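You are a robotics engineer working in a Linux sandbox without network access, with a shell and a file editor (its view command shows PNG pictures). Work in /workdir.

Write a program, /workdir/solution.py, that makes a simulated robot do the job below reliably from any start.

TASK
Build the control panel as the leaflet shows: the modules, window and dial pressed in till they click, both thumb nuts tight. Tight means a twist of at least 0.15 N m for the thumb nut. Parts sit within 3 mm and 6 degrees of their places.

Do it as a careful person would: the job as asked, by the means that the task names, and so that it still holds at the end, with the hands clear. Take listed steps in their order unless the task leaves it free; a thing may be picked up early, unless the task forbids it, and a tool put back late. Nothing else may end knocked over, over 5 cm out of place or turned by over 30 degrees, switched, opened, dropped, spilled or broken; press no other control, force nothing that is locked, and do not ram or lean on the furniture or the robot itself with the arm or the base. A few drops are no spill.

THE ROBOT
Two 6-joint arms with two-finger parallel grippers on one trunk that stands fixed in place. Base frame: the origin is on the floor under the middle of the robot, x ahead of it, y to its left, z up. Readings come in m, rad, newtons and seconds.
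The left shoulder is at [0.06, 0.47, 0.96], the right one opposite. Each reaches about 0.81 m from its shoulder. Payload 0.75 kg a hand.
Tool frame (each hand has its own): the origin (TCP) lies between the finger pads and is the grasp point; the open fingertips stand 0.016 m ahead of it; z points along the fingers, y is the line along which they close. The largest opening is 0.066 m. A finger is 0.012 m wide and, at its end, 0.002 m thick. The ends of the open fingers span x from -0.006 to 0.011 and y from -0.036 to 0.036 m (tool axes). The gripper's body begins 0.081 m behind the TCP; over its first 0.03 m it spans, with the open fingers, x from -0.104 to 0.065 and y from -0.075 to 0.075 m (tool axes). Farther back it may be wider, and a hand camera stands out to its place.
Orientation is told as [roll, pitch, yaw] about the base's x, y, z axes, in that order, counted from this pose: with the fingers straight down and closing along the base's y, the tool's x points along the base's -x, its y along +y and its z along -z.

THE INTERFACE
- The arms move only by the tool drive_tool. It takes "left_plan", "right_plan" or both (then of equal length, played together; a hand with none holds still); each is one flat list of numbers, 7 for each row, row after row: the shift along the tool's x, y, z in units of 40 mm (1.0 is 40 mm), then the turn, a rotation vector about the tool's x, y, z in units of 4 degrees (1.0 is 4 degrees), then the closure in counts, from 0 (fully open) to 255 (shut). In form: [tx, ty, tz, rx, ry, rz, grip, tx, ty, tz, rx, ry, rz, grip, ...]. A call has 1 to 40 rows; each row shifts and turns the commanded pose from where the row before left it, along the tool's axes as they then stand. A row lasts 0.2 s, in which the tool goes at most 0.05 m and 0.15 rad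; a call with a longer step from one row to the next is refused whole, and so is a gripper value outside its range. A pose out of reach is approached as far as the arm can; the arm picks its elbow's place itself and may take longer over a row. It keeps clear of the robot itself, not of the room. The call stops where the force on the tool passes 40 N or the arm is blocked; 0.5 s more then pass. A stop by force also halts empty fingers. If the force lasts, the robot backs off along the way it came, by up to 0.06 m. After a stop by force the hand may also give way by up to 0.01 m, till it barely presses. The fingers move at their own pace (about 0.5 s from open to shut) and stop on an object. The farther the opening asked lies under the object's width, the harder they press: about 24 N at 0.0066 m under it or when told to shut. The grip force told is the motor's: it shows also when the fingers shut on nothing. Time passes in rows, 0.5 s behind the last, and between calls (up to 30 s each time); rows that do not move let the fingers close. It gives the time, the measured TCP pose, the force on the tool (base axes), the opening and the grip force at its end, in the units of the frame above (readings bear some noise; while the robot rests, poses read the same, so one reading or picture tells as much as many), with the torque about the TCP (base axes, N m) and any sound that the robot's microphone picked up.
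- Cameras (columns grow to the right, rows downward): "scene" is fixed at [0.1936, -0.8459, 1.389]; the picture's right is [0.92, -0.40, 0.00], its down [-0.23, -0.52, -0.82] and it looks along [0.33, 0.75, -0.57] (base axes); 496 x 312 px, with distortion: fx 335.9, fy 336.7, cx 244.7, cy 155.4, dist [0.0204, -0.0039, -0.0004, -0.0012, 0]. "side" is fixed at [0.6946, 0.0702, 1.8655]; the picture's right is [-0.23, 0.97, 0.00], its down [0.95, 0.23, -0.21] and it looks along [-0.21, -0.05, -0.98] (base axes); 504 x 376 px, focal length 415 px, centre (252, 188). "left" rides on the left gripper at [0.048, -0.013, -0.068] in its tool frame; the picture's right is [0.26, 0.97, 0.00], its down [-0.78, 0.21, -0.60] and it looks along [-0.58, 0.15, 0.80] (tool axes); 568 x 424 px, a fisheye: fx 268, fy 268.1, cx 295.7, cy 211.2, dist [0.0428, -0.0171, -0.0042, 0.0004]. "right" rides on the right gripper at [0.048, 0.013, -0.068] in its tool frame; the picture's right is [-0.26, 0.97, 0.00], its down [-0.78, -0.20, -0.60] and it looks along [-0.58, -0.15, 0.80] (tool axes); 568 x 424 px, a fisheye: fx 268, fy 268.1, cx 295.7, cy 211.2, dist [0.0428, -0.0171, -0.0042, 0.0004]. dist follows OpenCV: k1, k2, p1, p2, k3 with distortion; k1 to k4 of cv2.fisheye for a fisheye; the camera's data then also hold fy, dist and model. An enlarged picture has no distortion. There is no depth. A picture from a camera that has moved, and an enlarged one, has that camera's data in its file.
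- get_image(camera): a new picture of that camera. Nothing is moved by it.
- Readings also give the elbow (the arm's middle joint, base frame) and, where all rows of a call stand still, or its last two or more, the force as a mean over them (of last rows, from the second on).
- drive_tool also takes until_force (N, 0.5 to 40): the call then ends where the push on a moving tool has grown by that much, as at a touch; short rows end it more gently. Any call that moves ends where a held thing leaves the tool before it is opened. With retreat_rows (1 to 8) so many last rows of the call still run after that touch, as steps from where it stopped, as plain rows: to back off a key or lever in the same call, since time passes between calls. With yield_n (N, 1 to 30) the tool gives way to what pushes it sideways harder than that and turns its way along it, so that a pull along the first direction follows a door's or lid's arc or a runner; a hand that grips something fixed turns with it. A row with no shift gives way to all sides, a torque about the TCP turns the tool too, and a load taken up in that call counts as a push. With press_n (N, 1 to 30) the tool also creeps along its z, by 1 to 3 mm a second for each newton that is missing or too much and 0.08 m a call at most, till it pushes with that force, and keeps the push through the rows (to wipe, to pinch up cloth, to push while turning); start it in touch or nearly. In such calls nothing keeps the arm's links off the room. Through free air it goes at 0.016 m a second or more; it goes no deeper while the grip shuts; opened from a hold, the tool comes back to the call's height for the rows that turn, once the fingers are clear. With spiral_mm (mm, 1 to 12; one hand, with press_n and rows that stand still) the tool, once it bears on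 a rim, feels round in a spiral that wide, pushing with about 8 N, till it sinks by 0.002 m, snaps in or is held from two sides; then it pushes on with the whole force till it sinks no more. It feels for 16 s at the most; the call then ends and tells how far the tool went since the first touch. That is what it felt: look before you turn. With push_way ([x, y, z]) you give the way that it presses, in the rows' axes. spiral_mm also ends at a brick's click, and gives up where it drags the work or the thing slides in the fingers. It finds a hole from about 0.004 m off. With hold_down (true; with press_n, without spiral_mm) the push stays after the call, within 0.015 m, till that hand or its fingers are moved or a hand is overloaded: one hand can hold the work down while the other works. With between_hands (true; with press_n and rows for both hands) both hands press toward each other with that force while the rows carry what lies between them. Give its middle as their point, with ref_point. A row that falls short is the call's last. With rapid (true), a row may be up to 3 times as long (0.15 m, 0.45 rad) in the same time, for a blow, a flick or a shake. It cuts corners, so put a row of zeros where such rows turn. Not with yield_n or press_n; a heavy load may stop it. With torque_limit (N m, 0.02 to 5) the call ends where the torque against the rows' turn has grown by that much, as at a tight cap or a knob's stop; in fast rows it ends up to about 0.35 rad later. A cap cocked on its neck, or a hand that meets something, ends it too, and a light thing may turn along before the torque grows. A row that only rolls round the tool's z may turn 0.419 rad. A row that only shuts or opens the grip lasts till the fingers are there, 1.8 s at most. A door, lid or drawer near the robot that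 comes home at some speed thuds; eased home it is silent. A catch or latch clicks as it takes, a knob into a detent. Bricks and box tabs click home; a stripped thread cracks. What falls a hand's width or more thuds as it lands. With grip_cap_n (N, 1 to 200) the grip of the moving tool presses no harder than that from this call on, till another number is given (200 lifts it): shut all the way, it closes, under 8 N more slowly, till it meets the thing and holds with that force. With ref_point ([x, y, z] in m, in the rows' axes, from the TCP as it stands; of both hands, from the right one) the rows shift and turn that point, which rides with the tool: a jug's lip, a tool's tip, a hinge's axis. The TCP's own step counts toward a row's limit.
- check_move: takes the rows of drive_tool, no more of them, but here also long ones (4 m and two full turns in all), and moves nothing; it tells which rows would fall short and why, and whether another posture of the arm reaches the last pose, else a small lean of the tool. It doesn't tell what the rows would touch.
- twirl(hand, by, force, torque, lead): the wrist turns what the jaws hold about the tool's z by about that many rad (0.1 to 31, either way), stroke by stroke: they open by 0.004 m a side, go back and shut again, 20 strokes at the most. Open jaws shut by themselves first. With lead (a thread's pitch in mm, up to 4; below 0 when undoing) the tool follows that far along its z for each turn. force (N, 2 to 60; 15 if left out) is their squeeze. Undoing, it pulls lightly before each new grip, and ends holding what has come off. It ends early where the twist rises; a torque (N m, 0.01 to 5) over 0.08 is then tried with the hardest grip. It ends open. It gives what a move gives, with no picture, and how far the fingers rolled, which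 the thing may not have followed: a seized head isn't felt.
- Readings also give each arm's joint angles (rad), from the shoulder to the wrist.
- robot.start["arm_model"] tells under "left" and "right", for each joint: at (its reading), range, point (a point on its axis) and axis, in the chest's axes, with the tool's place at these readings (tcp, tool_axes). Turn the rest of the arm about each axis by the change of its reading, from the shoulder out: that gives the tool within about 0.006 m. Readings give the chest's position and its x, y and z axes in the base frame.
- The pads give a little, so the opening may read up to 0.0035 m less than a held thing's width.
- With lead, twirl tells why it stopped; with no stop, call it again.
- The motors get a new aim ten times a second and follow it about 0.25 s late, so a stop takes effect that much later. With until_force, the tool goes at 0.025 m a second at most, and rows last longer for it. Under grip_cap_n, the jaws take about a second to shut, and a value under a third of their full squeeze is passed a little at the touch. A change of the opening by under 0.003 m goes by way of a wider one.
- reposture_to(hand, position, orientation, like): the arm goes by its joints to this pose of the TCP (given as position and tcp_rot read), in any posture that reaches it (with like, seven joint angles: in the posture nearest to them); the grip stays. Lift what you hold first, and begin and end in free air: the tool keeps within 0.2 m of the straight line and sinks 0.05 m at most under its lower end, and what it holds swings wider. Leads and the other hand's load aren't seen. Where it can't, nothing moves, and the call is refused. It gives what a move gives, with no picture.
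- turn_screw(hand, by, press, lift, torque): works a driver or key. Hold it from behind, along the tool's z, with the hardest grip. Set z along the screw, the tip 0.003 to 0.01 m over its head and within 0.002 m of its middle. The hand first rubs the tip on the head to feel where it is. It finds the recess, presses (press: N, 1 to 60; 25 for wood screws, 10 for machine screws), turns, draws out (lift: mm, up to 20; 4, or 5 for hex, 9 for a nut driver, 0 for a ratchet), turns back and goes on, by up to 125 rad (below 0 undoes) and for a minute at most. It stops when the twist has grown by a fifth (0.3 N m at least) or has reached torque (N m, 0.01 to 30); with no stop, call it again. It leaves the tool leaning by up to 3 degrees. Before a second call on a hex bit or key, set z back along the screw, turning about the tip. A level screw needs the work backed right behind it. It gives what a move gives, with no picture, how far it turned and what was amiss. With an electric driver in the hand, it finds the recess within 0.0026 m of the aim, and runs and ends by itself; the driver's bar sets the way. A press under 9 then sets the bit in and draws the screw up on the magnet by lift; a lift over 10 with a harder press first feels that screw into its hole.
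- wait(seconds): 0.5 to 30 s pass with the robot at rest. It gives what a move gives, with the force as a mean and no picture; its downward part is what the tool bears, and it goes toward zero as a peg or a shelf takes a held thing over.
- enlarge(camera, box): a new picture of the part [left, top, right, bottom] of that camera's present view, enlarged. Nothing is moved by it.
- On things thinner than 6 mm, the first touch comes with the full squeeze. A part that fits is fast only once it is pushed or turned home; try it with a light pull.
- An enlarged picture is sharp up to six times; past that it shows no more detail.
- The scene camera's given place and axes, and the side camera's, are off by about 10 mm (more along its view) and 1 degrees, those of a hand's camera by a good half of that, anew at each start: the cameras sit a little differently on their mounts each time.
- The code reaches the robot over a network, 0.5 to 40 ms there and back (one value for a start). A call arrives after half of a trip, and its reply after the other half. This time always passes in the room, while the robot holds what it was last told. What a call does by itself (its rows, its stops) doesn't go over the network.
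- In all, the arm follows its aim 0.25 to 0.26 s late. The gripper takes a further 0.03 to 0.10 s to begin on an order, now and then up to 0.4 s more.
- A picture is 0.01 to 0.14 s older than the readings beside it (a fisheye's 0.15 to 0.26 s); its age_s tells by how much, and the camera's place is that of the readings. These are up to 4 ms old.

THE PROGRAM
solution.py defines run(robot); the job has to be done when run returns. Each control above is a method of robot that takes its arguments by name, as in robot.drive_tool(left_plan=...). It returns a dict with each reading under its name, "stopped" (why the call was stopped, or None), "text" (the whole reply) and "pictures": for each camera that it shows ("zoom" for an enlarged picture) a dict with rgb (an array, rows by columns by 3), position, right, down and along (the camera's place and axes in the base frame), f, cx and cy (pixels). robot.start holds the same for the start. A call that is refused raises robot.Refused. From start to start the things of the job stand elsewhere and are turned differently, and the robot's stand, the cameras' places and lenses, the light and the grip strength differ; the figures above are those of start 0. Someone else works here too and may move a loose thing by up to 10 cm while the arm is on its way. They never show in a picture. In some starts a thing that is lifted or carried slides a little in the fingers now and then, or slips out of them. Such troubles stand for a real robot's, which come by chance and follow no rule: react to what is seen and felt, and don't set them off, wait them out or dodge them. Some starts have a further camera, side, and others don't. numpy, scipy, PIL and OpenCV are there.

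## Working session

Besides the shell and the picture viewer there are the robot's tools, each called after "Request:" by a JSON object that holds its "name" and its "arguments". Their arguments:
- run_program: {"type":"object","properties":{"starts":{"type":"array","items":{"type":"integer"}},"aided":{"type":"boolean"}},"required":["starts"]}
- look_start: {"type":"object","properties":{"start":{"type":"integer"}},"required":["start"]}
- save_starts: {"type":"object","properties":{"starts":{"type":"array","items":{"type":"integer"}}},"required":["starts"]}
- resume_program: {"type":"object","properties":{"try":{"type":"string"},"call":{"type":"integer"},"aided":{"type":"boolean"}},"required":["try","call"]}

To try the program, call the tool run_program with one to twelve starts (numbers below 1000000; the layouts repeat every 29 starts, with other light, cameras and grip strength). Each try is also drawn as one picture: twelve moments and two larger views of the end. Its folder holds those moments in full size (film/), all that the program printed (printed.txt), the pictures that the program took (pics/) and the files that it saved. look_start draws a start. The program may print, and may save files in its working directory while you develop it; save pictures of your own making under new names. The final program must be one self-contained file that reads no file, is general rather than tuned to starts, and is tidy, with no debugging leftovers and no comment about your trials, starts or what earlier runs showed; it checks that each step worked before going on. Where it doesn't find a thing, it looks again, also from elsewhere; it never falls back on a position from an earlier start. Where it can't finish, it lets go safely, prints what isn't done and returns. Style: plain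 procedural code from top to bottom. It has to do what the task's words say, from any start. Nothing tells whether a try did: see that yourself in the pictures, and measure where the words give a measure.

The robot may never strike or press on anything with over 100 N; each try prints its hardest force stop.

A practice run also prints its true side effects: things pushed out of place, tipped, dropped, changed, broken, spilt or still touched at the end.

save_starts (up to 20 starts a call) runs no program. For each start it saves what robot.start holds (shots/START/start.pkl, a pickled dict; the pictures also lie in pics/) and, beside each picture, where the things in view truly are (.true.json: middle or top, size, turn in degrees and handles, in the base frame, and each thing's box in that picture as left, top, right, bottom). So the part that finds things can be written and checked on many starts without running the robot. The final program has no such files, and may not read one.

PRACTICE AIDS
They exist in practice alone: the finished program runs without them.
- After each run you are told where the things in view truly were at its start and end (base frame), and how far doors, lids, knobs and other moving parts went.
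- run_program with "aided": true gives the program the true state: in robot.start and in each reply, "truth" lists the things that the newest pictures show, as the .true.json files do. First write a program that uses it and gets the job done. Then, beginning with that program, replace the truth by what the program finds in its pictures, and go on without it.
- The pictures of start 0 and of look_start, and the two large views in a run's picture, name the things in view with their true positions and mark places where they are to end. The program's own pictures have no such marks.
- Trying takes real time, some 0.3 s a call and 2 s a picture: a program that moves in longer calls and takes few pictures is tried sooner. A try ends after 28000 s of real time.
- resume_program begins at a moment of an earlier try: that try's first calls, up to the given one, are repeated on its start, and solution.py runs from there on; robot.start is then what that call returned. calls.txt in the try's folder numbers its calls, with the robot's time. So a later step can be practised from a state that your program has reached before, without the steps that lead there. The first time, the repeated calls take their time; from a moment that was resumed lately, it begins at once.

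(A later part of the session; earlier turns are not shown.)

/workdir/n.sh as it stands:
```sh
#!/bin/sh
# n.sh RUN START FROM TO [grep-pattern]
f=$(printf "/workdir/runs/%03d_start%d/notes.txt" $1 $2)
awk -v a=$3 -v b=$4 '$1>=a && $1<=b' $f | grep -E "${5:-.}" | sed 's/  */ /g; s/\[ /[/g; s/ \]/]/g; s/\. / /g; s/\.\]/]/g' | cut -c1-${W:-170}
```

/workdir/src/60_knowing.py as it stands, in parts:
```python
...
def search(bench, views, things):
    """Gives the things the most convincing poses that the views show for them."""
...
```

```bash
cd /workdir; cat src/50_looking.py src/60_knowing.py
```

```text
# ---------------------------------------------------------------- looking with the hands

REACH = 0.585


def finger_shape(gap):
    """The fingers' outline as the hand's own camera sees it."""
    rows = []
    for side in (-1, 1):
        corner = on_finger(FINGER, side, gap)
        for i, j, outward, face, count in ((0, 4, -X, -side * Y, 24), (0, 1, Z, -side * Y, 10), (2, 6, side * Y, X, 24)):
            for point in np.linspace(corner[i], corner[j], 2 * count + 1)[1::2]:
                rows.append([*point, *unit(corner[j] - corner[i]), *outward, *face, 0, -1, 1])
    return {"edges": np.array(rows), "solids": []}


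def picture_pose(picture):
    axes = np.transpose([picture["right"], picture["down"], picture["along"]])
    return frame(turn(turn_vector(axes)), picture["position"])


def camera_mount(arm, errors):
    return nudged(arm["mount"], errors[6:])


def look(arm, points, margin=0.0):
    """An enlarged picture of the points, and of margin metres round them, ready for fitting."""
    lens = arm["lens"]
    mount = camera_mount(arm, arm["errors"])
    seen = carry(inverse(tool_pose(arm) @ mount), np.atleast_2d(points))
    angle = np.arctan2(np.linalg.norm(seen[:, :2], axis=1), seen[:, 2])[:, None].clip(0, 1.2)
    radius = lens["f"] * angle * np.polyval([*lens["dist"][::-1], 1], angle ** 2)
    pixels = [lens["cx"], lens["cy"]] + radius * unit(seen[:, :2])
    border = lens["f"] * np.arctan(margin / np.linalg.norm(seen, axis=1, keepdims=True))
    height, width = lens["rgb"].shape[:2]
    low = np.clip((pixels - border).min(0), [50, 0], [width - 110, height - 80])
    high = np.clip((pixels + border).max(0), low + 80, [width - 30, height])
    picture = arm["robot"].enlarge(camera=arm["name"], box=[float(v) for v in (*low, *high)])["pictures"]["zoom"]
    aim = arm["angles"] + arm["lag"]
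    arm["angles"] = solve(arm, picture_pose(picture) @ inverse(arm["mount"]), arm["angles"])
    arm["lag"] = aim - arm["angles"]
    view = dict(make_view(picture, tool_pose(arm) @ mount), target=np.atleast_2d(points).mean(0), white=arm["white"])
    covered = np.zeros(view["free"].shape, np.uint8)
    for side in (-1, 1):
        for piece in (FINGER, KNUCKLE):
            corners = project(view, carry(inverse(mount), on_finger(piece, side, arm["gap"])))
            cv2.fillConvexPoly(covered, cv2.convexHull(corners.clip(-2e4, 2e4).astype(np.int32)), 1)
    view["free"] = cv2.distanceTransform(1 - covered, cv2.DIST_L2, 3) > 2 + 0.006 * view["f"]
    return view


def stretch(arm, poses):
    """How far the wrist lies from the shoulder."""
    return np.linalg.norm(poses[..., :3, 3] - TOOL_LENGTH * poses[..., :3, 2] - arm["shoulder"], axis=-1)


def viewpoint(arm, target, distance, twist=0.0, lean=-12.0, roll=0.0, slant=20.0):
    """A pose in reach from which the camera sees the target, slant degrees off the fingers' direction.

    The tool leans outward by lean degrees, or by more where the target is too far for that.
    """
    eye = camera_mount(arm, arm["errors"])[:3, 3]
    spot = eye + distance * (np.cos(slant * DEG) * Z - np.sin(slant * DEG) * unit(eye * [1, 1, 0]))
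    outward = unit((target - arm["shoulder"]) * [1, 1, 0])
    for lean in np.arange(lean, 60, 2):
        leaning = (lean * np.cross(-Z, outward) + roll * outward) * DEG
        pose = posed(arm, target, leaning, twist * DEG)
        pose = shifted(pose, target - carry(pose, spot))
        if stretch(arm, pose) < REACH - 0.015:
            break
    return pose


def park(arm):
    """Takes the arm up and aside, clear of the other one."""
    pose = tool_pose(arm)
    wrist = carry(pose, -TOOL_LENGTH * Z) - arm["shoulder"]
    raised = unit(wrist * [1, 1, 0]) * min(np.linalg.norm(wrist[:2]), 0.53) + max(wrist[2], 0.13) * Z
    home = posed(arm, arm["shoulder"] + [0.28, 0, 0.02], np.zeros(3), 0.0)
    if np.linalg.norm(difference(home, pose)[:3]) > 0.04:
        move(arm, shifted(pose, raised - wrist), home)


# ---------------------------------------------------------------- calibration

BENCH_GUESS = 0.75
# Views of the board: distance, twist, lean, roll, slant.
CALIBRATION_VIEWS = [(0.24, 0, -10, 0, 20), (0.22, 35, 5, 8, 20), (0.20, 80, -5, 18, 22), (0.21, 135, 22, 0, 18),
                     (0.18, 45, 22, -14, 12), (0.21, -25, -12, -16, 22), (0.20, -85, 12, 0, 20)]


def green_patch(view):
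    """Poses at which the largest green patch of the picture could be the board."""
    red, green, blue = np.log(view["smooth"] + 6).transpose(2, 0, 1)
    lit = green > np.median(green)
    patch = (green - red > np.median((green - red)[lit]) + 0.2) & (green - blue > np.median((green - blue)[lit]) + 0.1)
    labels, count = ndimage.label(ndimage.binary_closing(ndimage.binary_opening(patch), iterations=4))
    if not count:
        return []
    pixels = np.argwhere(labels == 1 + np.argmax(np.bincount(labels.ravel())[1:]))[:, ::-1]
    middle, sides, angle = cv2.minAreaRect(on_level(view, pixels, BENCH_GUESS + 0.01)[:, :2].astype(np.float32))
    yaw = angle * DEG + (np.pi / 2 if sides[1] > sides[0] else 0)
    eye = view["pose"][:3, 3]
    return [frame(turn(Z * (yaw + half)), eye + scale * ([*middle, BENCH_GUESS + 0.01] - eye))
            for scale in (1, 0.296 / max(*sides, 0.15)) for half in (0, np.pi)]


def calibrate(arms, sightings, board):
    """The joints' zero errors, the cameras' mounting errors and the board's pose that explain the sightings."""
    scale = np.r_[np.tile(np.r_[np.array([2, 1, 1, 3, 3, 3]) * DEG, [6 * MM] * 3, [0.7 * DEG] * 3], len(arms)),
                  [50 * MM] * 3, 2 * DEG, 2 * DEG, 20 * DEG]
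    level = frame(turn(Z * yaw_of(board)), board[:3, 3])

    def misfits(x):
        x = x * scale
        result = []
        for k, angles, seen, weights in sightings:
            errors = x[12 * k:12 * k + 12]
            camera = camera_mount(arms[k], errors)
            if angles is not None:
                camera = inverse(nudged(level, x[-6:])) @ chain(arms[k], angles + errors[:6])[0] @ camera
            misfit = weights @ difference(camera @ seen, np.eye(4))
            result.append(misfit / (1 + misfit @ misfit / 25) ** 0.25)
        return np.r_[np.concatenate(result), x / scale]

    start = np.r_[np.concatenate([arm["errors"] for arm in arms]), difference(board, level)]
    x = least_squares(misfits, start / scale, max_nfev=8).x * scale
    for k, arm in enumerate(arms):
        arm["errors"] = x[12 * k:12 * k + 12]
    return nudged(level, x[-6:])


def sighting(view, found, noise):
    """A fitted pose in the camera's frame, and weights for its misfit in the thing's own axes."""
    axes = np.kron(np.eye(2), found["pose"][:3, :3])
    doubt = np.linalg.inv(axes.T @ found["information"] @ axes + np.eye(6)) + noise
    return inverse(view["pose"]) @ found["pose"], np.linalg.cholesky(np.linalg.inv(doubt)).T


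def sight_fingers(arm, views):
    """Sightings of the fingers in (view, gap) pairs, at the one place that suits all the views best."""
    pairs = [(dict(view, pose=arm["mount"], free=np.ones_like(view["free"]), maps={}), finger_shape(gap)) for view, gap in views]
    guesses = [seek(*pair, np.eye(4), shift, 0, tilt=0.7)["pose"] for pair in pairs for shift in (8, 16)]
    fits = max(([fit(*pair, guess, spread(2, 0.5), reach=6) for pair in pairs] for guess in guesses),
               key=lambda fits: sum(found["share"] for found in fits))
    note(" fingers", np.array([10 * found["share"] for found in fits]))
    return [sighting(view, found, spread(0.15, 0.1)) for (view, _), found in zip(pairs, fits) if found["share"] > 0.7]


def find_board(arm):
    for aside in (0.0, 0.2, -0.2):
        target = np.array([0.45, aside, BENCH_GUESS])
        move(arm, viewpoint(arm, target, 0.34, twist=np.sign(arm["shoulder"][1]) * 45), rest=2)
        guesses = green_patch(look(arm, target, 0.4))
        if guesses:
            view = look(arm, carry(guesses[0], BOARD["corners"]), 0.03)
            found = max((seek(view, BOARD, guess, 25, 4) for guess in guesses), key=lambda f: f["share"])
            if found["share"] > 0.55:
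                return found["pose"]
    raise RuntimeError("the circuit board isn't found")


def calibrate_arms(arms):
    """Each hand looks at the board and at its own fingers from several sides. Gives the board's pose."""
    sightings = []
    for arm in arms[::-1]:
        park(arm)
    for k, arm in enumerate(arms):
        park(arms[1 - k])
        side = np.sign(arm["shoulder"][1])
        expected = find_board(arm)
        board = board if k else expected
        good, views = 0, []
        for n, (distance, twist, lean, roll, slant) in enumerate(CALIBRATION_VIEWS):
            arm["grip"] = 90 * (n % 2)
            target = expected[:3, 3] + side * 0.05 * Y
            move(arm, viewpoint(arm, target, distance, side * twist, lean, side * roll, slant), rest=2)
            view = look(arm, [target, carry(tool_pose(arm), np.array([-0.06, 0, 0.12]))], 0.12)
            views.append((view, arm["gap"]))
            found = seek(view, BOARD, expected, *((20, 3) if good < 3 else (8, 0)))
            if found["share"] > 0.55:
                sightings.append((k, arm["angles"], *sighting(view, found, spread(0.5, 0.13))))
                expected = board = calibrate(arms, sightings, board)
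                good += 1
        fingers = sight_fingers(arm, views)
        if good < 4 or not fingers:
            raise LookupError(f"the {arm['name']} hand doesn't see the circuit board and its fingers well enough")
        sightings += [(k, None, *seen) for seen in fingers]
        board = calibrate(arms, sightings, board)
    return board


# ---------------------------------------------------------------- keeping track of the things

def new_thing(name, pose=None):
    return dict(KINDS[name], name=name, pose=pose, seat=None, handled=False, failed=[])


def things_named(bench, name):
    return [thing for thing in bench["things"] if thing["name"] == name]


def middle_of(thing):
    return carry(thing["pose"], thing["model"]["middle"])


def is_large(thing):
    return thing["model"]["radius"] > 0.1


def neighbours(bench, thing, pose):
    """The things that may hide some of the thing at that pose."""
    return [(other["model"], other["pose"]) for other in bench["things"]
            if other is not thing and other["pose"] is not None
            and np.linalg.norm(other["pose"][:3, 3] - pose[:3, 3]) < thing["model"]["radius"] + other["model"]["radius"] + 0.04]


def nearest_arm(bench, point):
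    return min(bench["arms"], key=lambda arm: np.linalg.norm(point - arm["shoulder"])
               + 0.3 * np.linalg.norm(point - tool_pose(arm)[:3, 3]))


def travel(bench, arm, pose):
    """Takes the tool and its load over all obstacles to the pose, or as near above it as there is room."""
    for other in bench["arms"]:
        if other is not arm:
            park(other)
    hold, start = bench["hold"], tool_pose(arm)
    points = np.vstack([hand_points(gap) for gap in (arm["gap"], FULL_GAP * (1 - arm["grip"] / 255))])
    if hold:
        points = np.vstack([points, carry(inverse(hold["grip"]), hold["thing"]["model"]["skin"])])
    heights = widened(height_map(bench, [hold["thing"]] if hold else []), 15)
    heights = np.maximum(heights, bench["station"][2, 3] + 0.022)

    def least_height(tool):
        spots = carry(tool, points)
        return tool[2, 3] + (heights[cells(spots)] - spots[:, 2]).max()

    top = max(least_height(tool) for tool in between(arm, start, pose, 0.4)) + 0.018
    over = [shifted(tool, max(top - tool[2, 3], 0) * Z) for tool in (start, pose)]
    move(arm, *over, pose, rest=2)
    if np.linalg.norm(difference(pose, tool_pose(arm))[:3]) > 8 * MM:
        note(" astray", difference(pose, tool_pose(arm)) / U)
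        arm["in step"] = False
        move(arm, pose, rest=2)
    if hold:
        hold["thing"]["pose"] = tool_pose(arm) @ inverse(hold["grip"])


def look_at(bench, arm, target, distance, margin, twist=0.0, lean=-5.0):
    """Takes an open hand's camera to about that distance from the target, and looks."""
    heights = widened(height_map(bench), 15)
    for distance in distance + np.arange(0, 0.1, 0.01):
        pose = viewpoint(arm, target, distance, twist, lean, slant=17)
        points = carry(pose, hand_points(FULL_GAP))
        if (points[:, 2] > heights[cells(points)] + 0.012).all():
            break
    set_gap(arm, FULL_GAP)
    travel(bench, arm, pose)
    return look(arm, target, margin)


def survey(bench, shift=0.0, twist=0.0):
    """Pictures of the whole bench from above."""
    targets = [carry(bench["station"], np.array([x + shift, y, 0]))
               for x in np.arange(-0.45, 0.5, 0.18) for y in (-0.13, 0.04)]
    views = []
    for arm in bench["arms"][::-1]:
        for target in sorted((t for t in targets if t[1] * arm["shoulder"][1] > 0), key=lambda t: abs(t[1])):
            x, y, _ = target - arm["shoulder"]
            views.append(look_at(bench, arm, target, 0.29, 0.16, twist - np.arctan2(y, x) / DEG))
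    return views


def is_taken(bench, thing, pose):
    """Whether something else is known to be where the thing is guessed to be."""
    middle = carry(pose, thing["model"]["middle"])
    x, y, _ = carry(inverse(bench["station"]), middle)
    if y < -0.27 or bench["fixtures"][cells(middle)] > bench["station"][2, 3] + 0.012:
        return True
    if any(np.hypot(*(body["section"][0][:2] - [x, y])) < 4 * MM for body in STATION["solids"]):
        return True
    if any(name == thing["name"] and np.linalg.norm((spot - middle)[:2]) < 0.01 for name, spot in bench["mistakes"]):
        return True
    return not is_large(thing) and any(
        (np.abs(carry(inverse(other["pose"]), middle) - other["model"]["middle"]) < other["model"]["size"] / 2
         + 0.02 * np.abs(other["pose"][2, :3])).all()
        for other in bench["things"] if other["pose"] is not None and not (thing["handled"] and is_large(other)))


def search(bench, views, things):
    """Gives the things the most convincing poses that the views show for them."""
    options = []
    for name in dict.fromkeys(thing["name"] for thing in things):
        alike, guesses = [thing for thing in things if thing["name"] == name], []
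        thing = alike[0]
        for score, pose in scan([views] if is_large(thing) else [[view] for view in views], thing, bench["station"]):
            known = any(np.linalg.norm(difference(pose, other)[:3]) < 8 * MM for _, other in guesses)
            if len(guesses) < len(alike) + 7 and not known and not is_taken(bench, thing, pose):
                guesses.append((score, pose))
        for score, guess in guesses[:1 if is_large(thing) else None]:
            support, pose = (1, guess) if is_large(thing) else identify(views, thing, guess, neighbours(bench, thing, guess))
            if score + support > 1.3:
                options.append((score + support + 0.4 * (thing["model"]["radius"] > 0.02), alike, pose))
    for score, alike, pose in sorted(options, key=lambda option: -option[0]):
        thing = next((thing for thing in alike if thing["pose"] is None), None)
        if thing and not is_taken(bench, thing, pose):
            thing["pose"] = pose
            note(" search", thing["name"], score, middle_of(thing) / MM)


def take_stock(robot):
    """Calibrates the arms, and finds the station and the things on it."""
    arms = [make_arm(robot, name) for name in ("right", "left")]
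    board = calibrate_arms(arms)
    station = frame(turn(-Z * np.pi / 2), board[:3, 3] + [0.137, 0, -0.009])
    bench = {"arms": arms, "station": station, "hold": None, "mistakes": [], "sounds": [],
             "fixtures": np.full(MAP_SPOTS.shape[:2], station[2, 3], np.float32),
             "things": [new_thing("housing"), new_thing("circuit board", board)] + [new_thing(s[0]) for s in STEPS[1:]]}
    for arm in arms:
        arm["rack"], arm["sounds"] = station @ RACK_CORNER, bench["sounds"]
    views = survey(bench)
    station = bench["station"] = scan([views], KINDS["station"], station, np.arange(-110, -70, 0.5) * DEG)[0][1]
    bench["fixtures"] = ground(station, MAP_SPOTS).astype(np.float32)
    stamp(bench["fixtures"], STATION, station)
    stamp(bench["fixtures"], LEAFLET, station @ LEAFLET_STAND)
    x, y = np.mgrid[-0.44:0.44:0.01, -0.21:0.1:0.01].reshape(2, -1)
    mat = carry(station, np.c_[x, y, 0 * x][np.abs(x) > 0.16])
    for arm in arms:
        arm["rack"] = station @ RACK_CORNER
        seen = [(view, pixels_of(view, mat)) for view in views if view["white"] is arm["white"]]
        colours = np.log(np.vstack([sample(v["smooth"], p[None])[0, in_sight(v, p)] for v, p in seen]) + 6)
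        arm["white"][:] = np.median(colours - colours[:, 1:2], 0) + np.percentile(colours[:, 1], 70)
        note("arm", arm["errors"][:6] / DEG, arm["errors"][6:] / U, np.exp(arm["white"]))
    for large in (True, False):
        search(bench, views, [t for t in bench["things"] if t["pose"] is None and is_large(t) == large])
    return bench


def close_guesses(thing, pose, thorough):
    """The poses to try for a thing that lies about where the pose is."""
    model = thing["model"]
    if is_large(thing):
        tilts = (0, -3, 3, -6, 6, -10, 10)[:7 if thorough else 3]
        return [nudged(pose, np.r_[rise * MM * Z, pose[:3, :3] @ [2 * a, b, yaw] * DEG])
                for rise in (0, 7, -7) for a in tilts for b in tilts for yaw in (0, -1.5, 1.5)]
    spot, foot = carry(pose, model["middle"]), carry(pose, model["skin"])[:, 2].min()
    return [pose] + [resting(model, rotation, spot, foot) for rotation in orientations(thing, 15 if thorough else 90)]


def tidied(thing, pose):
    """Of the poses that look alike, one with its top up, and if it is round, with its y level."""
    if thing["reversible"] and pose[2, 2] < 0:
        pose = reoriented(thing["model"], pose, pose[:3, :3] @ turn(np.pi * X))
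    if len(thing["alike"]) >= 24:
        pose = pose @ frame(turn(Z * np.arctan2(pose[2, 1], pose[2, 0])))
    return pose


def with_dot(view, pose):
    """The buzzer's pose with its top at the end that has the light dot, or None if neither end shows."""
    facing = unit(view["pose"][:3, 3] - pose[:3, 3]) @ pose[:3, 2]
    ends = [pose, reoriented(BUZZER, pose, pose[:3, :3] @ turn(np.pi * X))][::1 if facing > 0 else -1]
    ring = rim((np.array([0, 0, 1, 1]), True), 0.4)[0]
    spots = (np.array([0.6, 3.6])[:, None, None] * ring + 15 * Z) * MM
    dot, face = np.median(np.log(sample(view["smooth"], pixels_of(view, carry(ends[0], spots))).mean(2) + 6), axis=1)
    note(" dot", facing, dot - face)
    return ends[int(dot - face < 0.15)] if abs(facing) > 0.3 else None


def grounded(bench, view, thing, pose):
    """The pose slid along the line of sight so that the thing neither floats nor sinks into the bench."""
    skin = carry(pose, thing["model"]["skin"])
    floating = (skin[:, 2] - widened(height_map(bench, [thing]), 6)[cells(skin)]).min() - 3 * MM
    sunk = ground(bench["station"], skin + 0.01 * unit(skin - pose[:3, 3])).min() - skin[:, 2].min() - 4 * MM
    sight = view["pose"][:3, 3] - pose[:3, 3]
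    return shifted(pose, sight / sight[2] * (max(sunk, 0) - max(floating, 0)))


def examine(bench, thing):
    """Looks closely at where the thing should be, if need be from several sides. Tells whether it is there."""
    arm, pose, radius, earlier = nearest_arm(bench, middle_of(thing)), thing["pose"], thing["model"]["radius"], []
    for twist, lean in ((0, 0), (70, 12), (-70, 12), (0, 22)):
        view = look_at(bench, arm, carry(pose, thing["model"]["middle"]), 0.14 + 0.7 * radius, radius + 0.022, twist, lean)
        others = neighbours(bench, thing, pose)
        score, found = recognise(view, thing, close_guesses(thing, pose, False), 12, others)
        if score < 0.75:
            score, found = max((score, found), recognise(view, thing, close_guesses(thing, pose, True), 12, others),
                               key=lambda r: r[0] + 0.06 * (r[1] is found))
        found = with_dot(view, found) if thing["name"] == "buzzer" else found
        if found is None:
            continue
        found = tidied(thing, found if is_large(thing) else grounded(bench, view, thing, found))
        note(" examine", thing["name"], arm["name"], score, (carry(found, thing["model"]["middle"]) - middle_of(thing)) / MM,
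             "tilt", np.arccos(found[2, 2]) / DEG, "foot", (carry(found, thing["model"]["skin"])[:, 2].min() - bench["station"][2, 3]) / MM)
        show(view, thing["model"], found, others, score)
        agreed = any(np.linalg.norm(found[:3, 3] - other[:3, 3]) < 5 * MM and found[:3, 2] @ other[:3, 2] > 0.98 for other in earlier)
        if score > 0.72 and found[2, 2] > 0.98 or score > 0.55 and agreed:
            thing["pose"] = found
            return True
        if score > 0.55:
            earlier += [reoriented(thing["model"], found, (found @ other)[:3, :3]) for other in thing["alike"][:2]]
            pose = found
    return False


def find(bench, thing):
    """Makes sure of the thing's pose: looks where it was, then round there, then over the whole bench."""
    last = None if thing["pose"] is None else middle_of(thing)
    if last is not None and examine(bench, thing):
        return
    for attempt in range(last is None, 3):
        if attempt:
            views = survey(bench, 0.09 * attempt - 0.135, 60 * attempt - 90)
        else:
            last[2] = bench["station"][2, 3]
            views = [look_at(bench, nearest_arm(bench, last), last, 0.27, 0.16, twist) for twist in (-45, 45)]
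        bench["mistakes"] = []
        for _ in range(2):
            thing["pose"] = None
            search(bench, views, [thing])
            if thing["pose"] is None:
                break
            if examine(bench, thing):
                return
            bench["mistakes"].append((thing["name"], middle_of(thing)))
    thing["pose"] = None
    raise LookupError(f"the {thing['name']} isn't found")


def place_panel(bench, pose):
    """Moves the housing and all that is fitted to it."""
    for thing in bench["things"]:
        if thing["seat"] is not None:
            thing["pose"] = pose @ thing["seat"]


def panel_top(bench):
    """The uppermost large part of the panel."""
    return [thing for thing in bench["things"] if thing["seat"] is not None and is_large(thing)][-1]


def sight_panel(bench, view):
    """Brings the panel's pose up to date from a view. Tells whether the view shows it."""
    top = panel_top(bench)
    others = neighbours(bench, top, top["pose"])
    level = frame(turn(Z * yaw_of(top["pose"])), top["pose"][:3, 3])
    for shift, angle, needed in ((7, 1.5, 0.75), (24, 9, 0.55)):
        found = seek(view, top["model"], level, shift, angle, others, 0.3)
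        note(" panel", found["share"], difference(found["pose"], level) / U)
        doubt = np.linalg.inv(found["information"] + np.linalg.inv(spread(10, [0.3, 0.3, 1])))
        if found["share"] > needed and np.trace(doubt[:3, :3]) < (1.5 * MM) ** 2 and found["pose"][2, 2] > 0.999:
            place_panel(bench, found["pose"] @ inverse(top["seat"]))
            show(view, top["model"], found["pose"], others, found["share"])
            return True
    show(view, top["model"], found["pose"], others, found["share"])
    return False


def find_panel(bench):
    """Looks at the panel from above, and seeks it if it has been moved. Gives the view."""
    top = panel_top(bench)
    for twist in (0, 60, -60):
        view = look_at(bench, nearest_arm(bench, middle_of(top)), middle_of(top), 0.26, 0.2, twist)
        if sight_panel(bench, view):
            return view
        yaws = yaw_of(top["pose"]) + np.arange(-45, 45, 1.5) * DEG
        for score, pose in scan([[view]], top, shifted(bench["station"], top["seat"][2, 3] * Z), yaws)[:1]:
            if score > 0.6:
                place_panel(bench, pose @ inverse(top["seat"]))
    raise LookupError("the housing isn't found")


def find_front(bench):
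    """Turns the housing's frame so that its front is the long wall with the light label."""
    housing = bench["things"][0]
    find(bench, housing)
    if housing["pose"][0, 1] < 0:
        housing["pose"] = housing["pose"] @ frame(turn(np.pi * Z))
    x, z = np.mgrid[-60:61:2, 6:15:2] * MM
    wall = carry(housing["pose"], np.dstack([x, 0 * x - 51 * MM, z]))
    view = look_at(bench, nearest_arm(bench, wall[30, 2]), wall[30, 2], 0.2, 0.08, lean=25)
    light = np.log(sample(view["smooth"], pixels_of(view, wall)).mean(2) + 6)
    contrast = np.median(light[np.abs(x) < 0.024]) - np.median(light[np.abs(x) > 0.032])
    note(" label", contrast)
    housing["seat"] = np.eye(4)
    if contrast < 0.2:
        housing["pose"] = housing["pose"] @ frame(turn(np.pi * Z))
```

```bash
cd /workdir; cat src/45_planning.py src/75_nuts.py; cat dev/log.py
```

```text
# ---------------------------------------------------------------- room to move

CELL = 1.5 * MM
MAP_CORNER = np.array([0.1, -0.9])
MAP_SPOTS = MAP_CORNER + CELL * np.moveaxis(np.mgrid[:600, :1200], 0, -1)
PAD = np.array([3, 0, 12.5]) * MM
# Corners of a finger in the tool's frame, y counted from its pad: at its tip, then farther back.
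FINGER = np.array([[-1.06, 0, 14.85], [9.0, 0, 14.85], [8.8, 2.1, 14.85], [-1.06, 2.1, 14.85],
                   [-13.5, 3.4, -20], [16, 3.4, -20], [15.7, 17.6, -20], [-13.5, 17.6, -20]]) * MM
KNUCKLE = np.array([[-13.5, 3.4, -20], [16, 3.4, -20], [19, 14, -26], [19, 45, -26], [27, 45, -42],
                    [27, 12, -42], [-26, 7, -55], [22, 7, -55], [-20, 45, -55]]) * MM
PALM = np.array([(x, y, z) for x, z in ((-104, -81), (-110, -111), (-40, -81), (65, -81), (75, -111))
                 for y in (-75, -45, -15, 15, 45, 75)] + [(60, -15, -62), (60, 15, -62)]) * MM


def pivoted(vector):
    """A turn about the point between the pads, in the tool's frame."""
    return frame(turn(vector), PAD - turn(vector) @ PAD)


def on_finger(points, side, gap):
    return (points + gap / 2 * Y) * [1, side, 1]


def hand_points(gap):
    """Points on the outside of the hand, in the tool's frame."""
    rings = np.array([FINGER[:4] + part * (FINGER[4:] - FINGER[:4]) for part in (0, 0.1, 0.22, 0.4, 0.65, 1, 1.5)])
    finger = np.vstack([*rings, *(rings + np.roll(rings, 1, axis=1)) / 2])
    return np.vstack([on_finger(finger, -1, gap), on_finger(finger, 1, gap), PALM])


def cells(points):
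    index = np.round((points[..., :2] - MAP_CORNER) / CELL).astype(int).clip(0, np.array(MAP_SPOTS.shape[:2]) - 1)
    return index[..., 0], index[..., 1]


def stamp(heights, model, pose):
    """Raises a map of heights by a model."""
    rows, columns = cells(carry(pose, model["corners"]))
    box = np.s_[rows.min():rows.max() + 1, columns.min():columns.max() + 1]
    tops = top_heights(model, pose, MAP_SPOTS[box].reshape(-1, 2))
    heights[box] = np.maximum(heights[box], tops.reshape(heights[box].shape))


def height_map(bench, without=()):
    """The heights of the bench and of all that is known to lie on it, apart from the given things."""
    heights = bench["fixtures"].copy()
    for thing in bench["things"]:
        if thing["pose"] is not None and not any(thing is other for other in without):
            stamp(heights, thing["model"], thing["pose"])
    return heights


def widened(heights, margin):
    size = 2 * round(margin * MM / CELL) + 1
    return cv2.dilate(heights, cv2.getStructuringElement(cv2.MORPH_ELLIPSE, (size, size)))


def danger_zones(heights):
    """Maps to keep above, each with the cost of a millimetre below it."""
    return [(heights, 2.0), (widened(heights, 3), 0.35), (widened(heights, 7.5), 0.08)]


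def crowding(zones, tool, gap):
    """The cost of the hand's nearness to other things."""
    points = carry(tool, hand_points(gap))
    points[-len(PALM):, 2] -= 5 * MM
    index = cells(points)
    return sum(cost * np.clip((heights[index] - points[:, 2]).max() / MM, 0, 6 + 10 * cost) for heights, cost in zones)


# ---------------------------------------------------------------- planning grips and stopovers

STOPOVER_COST = 2.5
HOPELESS = 1e3


def strain(arm, tools, shifts=np.zeros(3)):
    """The cost of holding the tool at each of these poses, moved by the shifts."""
    side, along = tools[..., :3, 0], tools[..., :3, 2]
    wrist = tools[..., :3, 3] - TOOL_LENGTH * along - arm["shoulder"] + shifts
    span = np.hypot(wrist[..., 0], wrist[..., 1])
    length = np.hypot(span, wrist[..., 2])
    rise, crook = np.arctan2(wrist[..., 2], span), np.arccos(np.minimum(length / ARM_LENGTH, 1))
    forearm = wrist * (np.cos(rise - crook) / span)[..., None]
    forearm[..., 2] = np.sin(rise - crook)
    bend = np.arccos((forearm * along).sum(-1).clip(-1, 1)) / DEG
    roll = np.abs(np.arctan2((forearm * tools[..., :3, 1]).sum(-1), -(forearm * side).sum(-1))) / DEG
    lean = np.arccos((-along[..., 2]).clip(-1, 1)) / DEG
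    excess = ((length - 0.574) / 0.012, (0.26 - span) / 0.025, (29 - (rise + crook) / DEG) / 3, (35 - bend) / 10,
              (bend - 105) / 7, (roll - 135) / 10, np.minimum(0.19 - wrist[..., 0], -0.02 - wrist[..., 2]) / 0.015,
              (0.16 - np.linalg.norm(from_rack(arm, tools, shifts), axis=-1)) / 0.01)
    return (lean / 25) ** 2 + (roll / 220) ** 2 + sum(np.maximum(e, 0) ** 4 for e in excess)


def grips_of(thing):
    """All ways to grip a thing: the tool's poses in its frame, and the widths and drawbacks."""
    tools, details = [], []
    for middle, yaws, width, drawback in thing["pinches"]:
        for yaw in yaws:
            for pitch in np.arange(-180, 180, 10 if len(yaws) > 2 else 5):
                rotation = turn(Z * yaw * DEG) @ turn(Y * pitch * DEG) @ TOOL_DOWN
                tools.append(frame(rotation, np.array(middle) * MM - rotation @ PAD))
                details.append((width * MM, drawback))
    return np.array(tools), *np.transpose(details)


def stopovers(bench, thing, heights):
    """Where the thing could be put down: for each of some poses, the shifts that give room, and their costs."""
    model, station = thing["model"], bench["station"]
    large = model["radius"] > 0.1
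    x, y = np.mgrid[-0.4:0.41:0.03, -0.2:0.09:0.03].reshape(2, -1)
    spots = np.vstack([carry(station, np.c_[x, y, 0 * x]), thing["origin"][:3, 3]])
    floor = bench["fixtures"] if large else ground(station, MAP_SPOTS)
    free = (heights < floor + MM) & (heights < station[2, 3] + 0.012) & (large | (floor > station[2, 3] - MM))
    room = cv2.distanceTransform(free.astype(np.uint8), cv2.DIST_L2, 3) * CELL
    upright = thing["origin"][2, 2] > 0.7
    result = []
    for up in [Z] if upright else [Z, X, -X, Y, -Y][:5 if thing["folds"] == 1 else 4 if thing["folds"] else 2]:
        for yaw in np.arange(0, 1 if up[2] and len(thing["alike"]) >= 24 else 360, 15) * DEG + yaw_of(thing["origin"]):
            pose = resting(model, turn(Z * yaw) @ upward(up), np.zeros(2), 0)
            low, high = model["corners"][[0, -1]]
            body = np.stack(np.meshgrid(*map(np.linspace, low, high, (model["size"] / 0.009).astype(int) + 2)), -1)
            index = cells(spots[:, None] + carry(pose, body.reshape(-1, 3)))
            margins = room[index].min(1)
            shifts = np.c_[spots[:, :2], floor[index].max(1)]
            costs = ((0.008 if large else 0.016) / (margins + 1e-4)) ** 2
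            costs += 3 * (floor[index] < station[2, 3] - MM).mean(1) + 2 * (model["size"] @ np.abs(up) > 0.04)
            if (costs < 4).any():
                result.append((pose, shifts[costs < 4], costs[costs < 4]))
    return result


def opening(width, play):
    return min(width + 2 * play * MM, FULL_GAP)


def seating_costs(arm, thing, goals, grips, widths, zones):
    """For each grip the cost of bringing the thing to the handiest of the goals, and which one that is."""
    tools = goals[:, None] @ grips
    costs = 1.5 * strain(arm, tools)
    for i, j in np.argwhere(costs < 15):
        costs[i, j] += crowding(zones, shifted(tools[i, j], 2.5 * MM * Z), opening(widths[j], 2))
    return np.where(costs < 15, costs, HOPELESS).min(0), costs.argmin(0)


def plan_route(bench, thing, goals):
    """The cheapest way to get the thing to a goal, by way of stopovers where one grip can't do it.

    Gives the first grip, and the stopovers with what it costs to go on from each.
    """
    arms, heights = bench["arms"], height_map(bench, [thing])
    zones = danger_zones(heights)
    grips, widths, drawbacks = grips_of(thing)
    some_goals = goals if len(goals) < 24 else goals[:1]
    onward = np.array([seating_costs(arm, thing, some_goals, grips, widths, zones)[0] for arm in arms]) + drawbacks
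    stops = []
    for pose, shifts, costs in stopovers(bench, thing, heights):
        tools = pose @ grips
        usable = np.flatnonzero((tools[:, 2, :3] @ PALM.T).min(1) + tools[:, 2, 3] > 3 * MM)
        holding = np.array([strain(arm, tools[usable], shifts[:, None]) for arm in arms])
        if len(usable):
            stops.append({"pose": pose, "shifts": shifts, "costs": costs, "usable": usable, "holding": holding})
    for _ in range(4):
        for stop in stops:
            usable, holding = stop["usable"], stop["holding"]
            stop["onward"] = (holding + onward[:, None, usable]).min((0, 2)) + stop["costs"] + STOPOVER_COST
            through = (holding + stop["onward"][:, None]).min(1) + drawbacks[usable]
            onward[:, usable] = np.minimum(onward[:, usable], through)
    return best_grip(bench, thing, onward, zones), stops


def best_grip(bench, thing, onward, zones):
    """The cheapest grip on the thing as it lies. Where need be the hand is canted, and the thing gives way."""
    grips, widths, _ = grips_of(thing)
    cants = np.arange(-30, 31, 7.5)
    tools = thing["pose"] @ grips[:, None] @ np.array([pivoted(X * cant * DEG) for cant in cants])
    costs = np.array([strain(arm, tools) for arm in bench["arms"]]) + onward[..., None] + np.abs(cants) / 5
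    best = {"cost": HOPELESS}
    for k, i, j in np.transpose(np.unravel_index(np.argsort(costs, axis=None)[:1500], costs.shape)):
        if costs[k, i, j] > best["cost"]:
            break
        failures = sum(np.exp(-np.sum((tools[i, j, :3, :3] - tried) ** 2) / 0.3) for tried in thing["failed"])
        for play, drawback in ((8, 0), (4.5, 0.5)):
            gap = opening(widths[i], play)
            for rise in (0, 2):
                tool = shifted(tools[i, j], rise * MM * Z)
                cost = costs[k, i, j] + 2 * failures + drawback + rise / 3 + crowding(zones, tool, gap)
                if cost < best["cost"]:
                    best = {"cost": cost, "arm": bench["arms"][k], "reach": inverse(thing["pose"]) @ tool,
                            "grip": grips[i], "width": widths[i], "gap": gap}
    return best


def best_stopover(bench, hold, stops):
    """The cheapest stopover for the thing in the hand: its cost and the thing's pose there."""
    thing, options = hold["thing"], []
    for stop in stops:
        poses = stop["pose"] @ thing["alike"][::1 + thing["reversible"]]
        costs = strain(hold["arm"], poses @ hold["grip"], stop["shifts"][:, None]) + stop["onward"][:, None]
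        options += [(costs[i, j], shifted(poses[j], stop["shifts"][i])) for i, j in enumerate(costs.argmin(1))]
    zones, gap = danger_zones(height_map(bench, [thing])), opening(hold["width"], 5)
    options = [(cost + crowding(zones, pose @ hold["grip"], gap), pose)
               for cost, pose in sorted(options, key=lambda o: o[0])[:300]]
    return min(options, key=lambda o: o[0], default=(HOPELESS, thing["origin"]))


# ---------------------------------------------------------------- the thumb nuts

STROKE = 2.75
UPRIGHT_SPAN = 0.565
TIGHT = 0.18


def on_axis(arm, axis, twist, spot):
    """The tool's pose with a spot of its own at that point of the nut's axis, and as upright as the reach allows."""
    outward = (axis - arm["shoulder"]) * [1, 1, 0]
    lean = np.cross(-Z, unit(outward)) * max(0, np.linalg.norm(outward) - UPRIGHT_SPAN - 3 * MM) / TOOL_LENGTH
    pose = posed(arm, axis, lean, twist)
    return shifted(pose, axis - carry(pose, spot))


def grip_nut(bench, arm, nut):
    """Looks where the nut is now, and shuts the fingers on it. Gives the point of its axis between the pads."""
    view = look(arm, middle_of(nut), 0.035)
    score, pose = recognise(view, nut, [frame(None, nut["pose"][:3, 3] + z * MM * Z) for z in (0, -3, 3)], 9)
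    note(" nut", score, pose[:3, 3] / MM)
    show(view, NUT, pose, (), score)
    if score < 0.5:
        raise RuntimeError("the thumb nut can't be made out on its stud")
    place_panel(bench, shifted(bench["things"][0]["pose"], (pose[:3, 3] - nut["pose"][:3, 3]) * [1, 1, 0]))
    nut["pose"], axis = pose, carry(pose, 8 * MM * Z)
    approach(arm, on_axis(arm, axis, STROKE, PAD - MM * X), 1.2)
    set_gap(arm, 0)
    drive(arm, [], 3)
    if abs(arm["gap"] - 21 * MM) > 3 * MM:
        raise RuntimeError("the fingers missed the thumb nut")
    return axis


def count_high(torques):
    """How many of the torques exceed the wrist's friction, which most of them show, by a tight nut's twist."""
    return np.sum(np.array(torques) > min(np.median(torques), 0.16) + TIGHT)


def turn_nut(arm, axis, torques):
    """One stroke of the wrist, pressing down so that the panel stays put. Adds the torques that it reads."""
    spot = carry(inverse(tool_pose(arm)), axis) * X + PAD * Z
    axis, twist, rows = carry(tool_pose(arm), spot), STROKE, 3
    while twist > -STROKE:
        twists = np.maximum(twist - 0.265 * np.arange(1, rows + 1), -STROKE)
        reply = push(arm, [(on_axis(arm, axis, twist, spot), -10 * Z) for twist in twists], rapid=True)
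        torques.append(reply[arm["name"] + "_torque"][2])
        twist, height = twists[-1], carry(tool_pose(arm), spot)[2]
        note("  turn", twist, (carry(tool_pose(arm), spot) - axis) / MM, torques[-1], arm["gap"] / MM)
        if count_high(torques) >= 3:
            break
        slipping = twist < 1.5 and height < axis[2] - 1.5 * MM
        axis[2], rows = height, 1 if slipping or count_high(torques) else rows
    return twist


def screw_down(bench, nut):
    """Runs the nut down its stud stroke by stroke, till the wrist has felt the twist of a tight nut three times."""
    arm = min(bench["arms"], key=lambda arm: np.linalg.norm(middle_of(nut) - arm["shoulder"]))
    gap, torques = opening(22 * MM, 7), []
    set_gap(arm, gap)
    travel(bench, arm, on_axis(arm, middle_of(nut) + 0.025 * Z, STROKE, PAD))
    try:
        for _ in range(12):
            axis = grip_nut(bench, arm, nut)
            twist = turn_nut(arm, axis, torques)
            if count_high(torques) >= 3:
                return
            relax(arm)
            set_gap(arm, gap)
            drive(arm, [], 2)
            twists = np.linspace(twist, STROKE, 16)
            push(arm, [(on_axis(arm, axis + 3 * MM * Z, twist, PAD), np.zeros(3)) for twist in twists], 2, rapid=True)
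        raise RuntimeError("the thumb nut doesn't get tight")
    finally:
        release(bench, arm, gap)


import pickle, time, os
np.set_printoptions(precision=2,suppress=True,linewidth=200)
LOG=[]
class Log:
    def __init__(s,robot):
        s.r=robot; s.start=robot.start; s.Refused=robot.Refused; s.f=open('log.pkl','wb'); s.put('start',{},robot.start); s.last=robot.start; s.n=0; s.shown=0; LOG.append(s)
    def put(s,name,kw,r):
        q={k:(v if k!='pictures' else {c:{a:b for a,b in p.items() if a!='rgb'} for c,p in v.items()}) for k,v in r.items()}
        pickle.dump((name,kw,q,time.time()),s.f); s.f.flush()
    def __getattr__(s,name):
        def f(**kw):
            r=getattr(s.r,name)(**kw); s.put(name,kw,r); s.n+=1
            if 'left_position' in r:
                s.last=r
                x=[l for l in r['text'].split('\n') if l.strip() and not l.startswith(('left_','right_','time','chest','left joints','right joints','stops so far'))]
                if x and name not in('enlarge','get_image'): note('   TEXT',' | '.join(x)[:400])
            return r
        return f
U=np.repeat([MM,DEG],3)
def note(*a): print(LOG[0].n,*[('%.2f'%x if isinstance(x,(float,np.floating)) else ' '.join(str(np.round(x,1)).split()) if isinstance(x,np.ndarray) else x) for x in a],file=open('notes.txt','a'))
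def calls(bench):
    b=dict(bench,fixtures=None,arms=[dict(a,robot=None) for a in bench['arms']],things=[{k:v for k,v in t.items() if k not in KINDS[t['name']]} for t in bench['things']])
    pickle.dump(b,open('state%04d.pkl'%LOG[0].n,'wb'))
    return '%d t=%d cpu=%d'%(LOG[0].n,LOG[0].last['time'],time.process_time())
def show(view,model,pose,others,score):
    pickle.dump((LOG[0].n,[k for k in KINDS if KINDS[k]['model'] is model],pose,[([k for k in KINDS if KINDS[k]['model'] is m][0],p) for m,p in others],score),open('shown.pkl','ab'))
    im=(255*(np.clip(view['smooth'],0,255)/255)**.7).astype(np.uint8)[...,::-1].copy()
    for u in outline(view,model,pose,others,limit=900)['pixels']: cv2.circle(im,tuple(int(x) for x in np.round(u*16)),12,(255,0,255),-1,cv2.LINE_AA,4)
    cv2.putText(im,'%d %.2f'%(LOG[0].n,score),(4,28),0,1,(0,255,255),2); cv2.imwrite('v%04d.jpg'%LOG[0].n,im)
def truth(arm,name):
    if 'truth' not in arm['robot'].start: return
    T=arm['robot'].get_image(camera='side' if 'side' in arm['robot'].start['pictures'] else 'scene')['truth']
    H=[t for t in T if t['name']=='panel housing']; C=[t for t in T if t['name'].replace('push ','').replace(' module','')==name]
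    if H and C:
        H=H[0]; t=min(C,key=lambda t:np.linalg.norm(t['centre']-tool_pose(arm)[:3,3])); d=turn(-Z*H['yaw']*DEG)@(np.array(t['centre'])-H['centre'])
        note('   TRUE',name,d[:2]/MM,'foot',(t['foot_top_z'][0]-.749)/MM,'yaw',t['yaw']-H['yaw'],'tilt',t['tilt'],'housing',H['centre'][:2],H['yaw'])
def resume(robot,blob,n,aided):
    import base64
    b=pickle.loads(base64.b64decode(blob)); robot.n=n
    if aided: robot.start=dict(robot.start,truth=[],pictures={})
    for a in b['arms']: a['robot']=robot
    b['things']=[dict(KINDS[t['name']],**t) for t in b['things']]; K=b['station']
    F=b['fixtures']=ground(K,MAP_SPOTS).astype(np.float32); stamp(F,STATION,K); stamp(F,LEAFLET,K@LEAFLET_STAND); robot.last={'time':0}
    return b
```

```bash
cd /workdir; cat > tmp/t28.py <<'E'
import glob,re,collections,numpy as np
R=[]
for d in sorted(glob.glob('runs/028_*')):
    L=open(d+'/notes.txt').read().split('\n')
    for i,l in enumerate(L):
        m=re.match(r'(\d+) TRIAL (\w) (.*) (left|right) lean (\S+) along (\S+) (.*)',l)
        if m:
            t=[x for x in L[i+1:i+4] if 'TRUE' in x]
            if not t: continue
            k=re.search(r'\[ ?(\S+) (\S+?) ?\] foot (\S+) yaw (\S+) tilt (\S+) housing \[(\S+), (\S+)\] (\S+)',t[0])
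            v=[np.array(x.split(),float) for x in re.findall(r'\[(.*?)\]',m[7])]
            R.append(dict(s=int(d.split('start')[1]),n=int(m[1]),var=m[2],name=m[3],arm=m[4],lean=float(m[5]),along=float(m[6]),way=v[0],st=v[1:],xy=np.array([float(k[1]),float(k[2])]),foot=float(k[3]),yaw=float(k[4]),tilt=float(k[5])))
seat={'selector switch':(-85,0),'coding plug':(124,-28),'relay':(-122,27),'grey button':(-24,-25)}
R=[r for r in R if np.linalg.norm(r['xy']-seat[r['name']])<20]
for name in seat:
    for var in 'AHLT':
        for grp,f in (('in',lambda r:r['along']>.5),('out',lambda r:r['along']<-.5),('side',lambda r:abs(r['along'])<=.5)):
            q=[r for r in R if r['name']==name and r['var']==var and f(r)]
            if q: print(name[:8],var,grp,' '.join('%d:%d/%d'%(r['s'],r['foot'],r['tilt']) for r in q))
E
python3 tmp/t28.py; for s in 4 11; do W=150 ./n.sh 28 $s 124 178 | grep -v approach | head -40; done
```

```text
selector A in 16:10/0 17:12/1 20:10/0 9:10/1
selector A out 17:12/2
selector H in 2:10/1
selector H out 17:12/2 17:13/0
selector H side 15:10/0
selector L in 11:11/0 15:11/1 17:13/0 5:10/2
selector L out 17:13/0
selector T in 17:13/0 17:13/1 4:11/0 9:10/0
selector T out 5:9/1
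coding p A in 16:10/1 2:11/1 20:11/0 5:10/0 9:12/0
coding p A out 15:11/0 2:11/1
coding p A side 9:12/0
coding p H in 2:11/1 9:12/1
coding p H out 15:10/1 17:10/0 2:10/1 9:12/1
coding p L in 2:11/1 2:11/3
coding p L out 20:9/1 9:12/0
coding p L side 9:12/0
coding p T in 20:10/1 9:12/1 9:12/1
coding p T out 2:10/1 2:11/3
relay A side 16:11/9 16:11/9 17:13/3 17:14/3 20:14/3 20:14/2 5:11/2 5:11/3 9:14/4
relay H out 9:20/2
relay H side 16:14/4 16:10/10 17:12/3 17:12/3 20:14/3 20:14/2 5:11/3 5:10/2 9:12/4
relay L in 17:14/3 17:14/3
relay L out 9:18/2 9:21/3
relay L side 16:11/9 16:14/9 20:14/2 20:14/2 5:13/3 5:12/3
relay T out 9:18/4
relay T side 16:12/6 16:12/10 17:12/3 17:14/3 20:14/1 20:14/2 5:11/3 5:10/2 9:12/1
grey but A in 15:17/0 15:14/1 17:18/0 17:14/0 20:18/1 4:17/0 4:17/0 5:19/1 5:17/1 9:17/1 9:18/1
grey but A out 2:13/1 2:13/1 20:14/1
grey but H in 2:18/1 2:18/1 20:18/1 4:19/1 4:18/1 5:18/2 5:19/1 9:18/0 9:18/1
grey but H out 15:12/1 15:11/1 17:12/1 17:10/0 20:18/1
grey but L in 15:19/0 17:18/1 17:12/0 2:19/1 20:19/0 20:19/1 4:19/2 4:19/1 5:18/1 9:18/1
grey but L out 15:11/1 2:19/1 5:19/2 9:19/1
grey but T in 15:18/0 17:17/0 2:19/1 20:17/1 20:19/0 4:19/0 4:19/1 9:18/0
grey but T out 15:11/1 17:10/0 2:12/1 5:10/1 5:18/2 9:19/0
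124 hold 0.80 [0.2 -0 -0.1 0.1 -0.5 0.3]
125 panel 0.83 [-0.2 -1.8 -1.3 0 0.1 0.1]
131 TRIAL T selector switch left lean 28.89 along 0.99 [-1 1] [-3.8 -0 -3.4] [4.3 -0.5 -2.7] [10 1.3 -4.2]
132 TRUE selector switch [-85.1 0.5] foot 11.00 yaw 269.00 tilt 0 housing [0.546, -0.027] -93.00
133 TEXT heard: snap
136 hold 0.53 [-1.3 1.3 0.5 -0.1 -2.8 -0.5]
136 hold 0.53 [-1.3 1.3 0.5 -0.1 -2.8 -0.5]
136 hold 0.67 [-1.3 1.6 -0.3 -3.4 -3.1 1.1]
137 panel 0.25 [-0 -1 1.3 -0.2 -0.2 -1.3]
137 panel 0.25 [0.4 3.3 1.6 -0.3 -0.2 -1.6]
139 TROUBLE something is in the way
141 TEXT stopped in row 8 (left hand): the held thing left the tool; the commanded pose is now the measured one
144 in step True [0.2 -8.2 -2.3 0.8 -0.6 1.5]
145 STEP 1 selector switch 1 call 145 t=236 cpu=67
145 DONE selector switch ['due', 'snap']
145 STEP 4 coding plug 0 call 145 t=236 cpu=67
147 examine coding plug left 0.98 [0.2 0.5 2.7] tilt 88.55 foot 0.02
149 examine coding plug left 0.90 [0.3 0.7 2.2] tilt 1.02 foot 0.22
149 plan left 4.42 lean 14.47 width 12.00 stretch 484.95
151 hover 0.86 [-0.7 -0.5 -0.7 -1 1 -0.6]
153 gap 10.90 12.00
155 hold 0.94 [-0.6 0 -2 -0 -0.7 -0.4]
155 seat cost 1000.00 detour 3.95
156 astray [6 -3 5.4 -1 -0.5 0.4]
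157 in step True [-0.9 -11.6 -1.3 1 0.5 -4]
159 hold 0.91 [0.3 0 -0.4 -0.2 -0.2 -0]
161 set down [-0.8 0.2 0.1 0.1 0.1 0.1]
164 STEP 4 coding plug 1 call 164 t=265 cpu=69
166 examine coding plug left 0.93 [-0.7 -0.4 0] tilt 0.65 foot -0.09
166 plan right 0.65 lean 9.35 width 18.00 stretch 542.22
168 astray [7.7 0.5 6.4 0.4 -0.7 -0.5]
169 in step True [0.3 -8.2 -2.4 0 0.3 2.1]
171 hover 0.75 [-0.1 -0 0 0 0.2 -0.4]
173 gap 16.70 18.00
175 hold 0.94 [-1 0 -1.9 0.2 -1.4 -0.2]
175 seat cost 0.42 detour 2.95
177 hold 0.90 [-0.4 -0.2 1.2 0.1 2.1 0.1]
178 panel 0.32 [-7.8 -3 5.3 0.2 0.2 1.6]
178 panel 0.33 [1.7 5.7 -7.1 0.1 -0.2 8.4]
125 TRIAL L selector switch left lean 20.93 along 0.99 [-1 -1] [-5.5 0 -1.8] [1.7 0 -2.4] [9.2 0.4 -4.2]
126 TRUE selector switch [-85.3 -0.4] foot 11.00 yaw -2.00 tilt 0 housing [0.508, -0.014] -95.00
127 TEXT heard: snap
130 hold 0.65 [1.9 0.4 -1.7 -0.8 3.6 -0.5]
130 hold 0.65 [1.9 0.4 -1.7 -0.8 3.6 -0.5]
130 hold 0.66 [2 0.4 -1.8 -1 3.8 -0.7]
131 panel 0.25 [-0.8 -2 -4.8 0.2 -0.1 0.3]
131 panel 0.37 [8.5 -10.6 -12.3 0.5 -0.2 -7.1]
133 TROUBLE something is in the way
135 astray [-62.5 -26.4 -34.9 2.8 5.3 -5.1]
136 in step True [10.6 -5.7 1.1 5 12.5 2.7]
139 set down [80 31.6 39.6 -4 -7.5 6.1]
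142 STEP 1 selector switch 1 call 142 t=238 cpu=69
142 DONE selector switch ['due', 'snap']
142 STEP 4 coding plug 0 call 142 t=238 cpu=69
144 examine coding plug left 0.94 [-0.7 -0.8 -1] tilt 0.85 foot 0.55
144 plan left 3.30 lean 5.51 width 12.00 stretch 461.28
146 hover 0.93 [-1 0.1 0.2 -0.2 0.4 -0.4]
148 gap 10.80 12.00
150 hold 0.99 [-1.9 0.1 -0.8 0.1 -0.5 -0.1]
150 seat cost 1000.00 detour 3.22
152 hold 0.97 [0.1 0.1 -0 -0.1 0.1 0]
154 set down [0.2 -1.2 -0.2 -0.2 -0.2 -0.1]
157 STEP 4 coding plug 1 call 157 t=259 cpu=70
159 examine coding plug left 0.98 [-1.7 0.5 -0.7] tilt 2.05 foot -1.14
159 plan right 0.81 lean 7.98 width 18.00 stretch 546.41
162 hover 0.79 [2.1 1.1 0.2 1 -2.3 -0]
165 gap 16.80 18.00
167 hold 0.93 [-1 -0 -1.3 0.2 -0.1 -0.2]
167 seat cost 0.42 detour 2.87
169 hold 0.89 [-0.2 -0.2 0.3 0.2 -0.9 -0.1]
170 panel 0.27 [-1.1 1 0.4 -0.1 -0 1.5]
170 panel 0.31 [-10.5 -1.5 1.1 0.1 -0.2 -6.1]
175 TRIAL H coding plug right lean 9.81 along -1.00 [1 -1] [-2.1 -0.3 4.7] [4.9 0.5 -0.6] [11.9 -0.3 -0.5]
176 TRUE coding plug [86.3 -3.5] foot 14.00 yaw 177.00 tilt 1 housing [0.49, -0.048] -93.00
```

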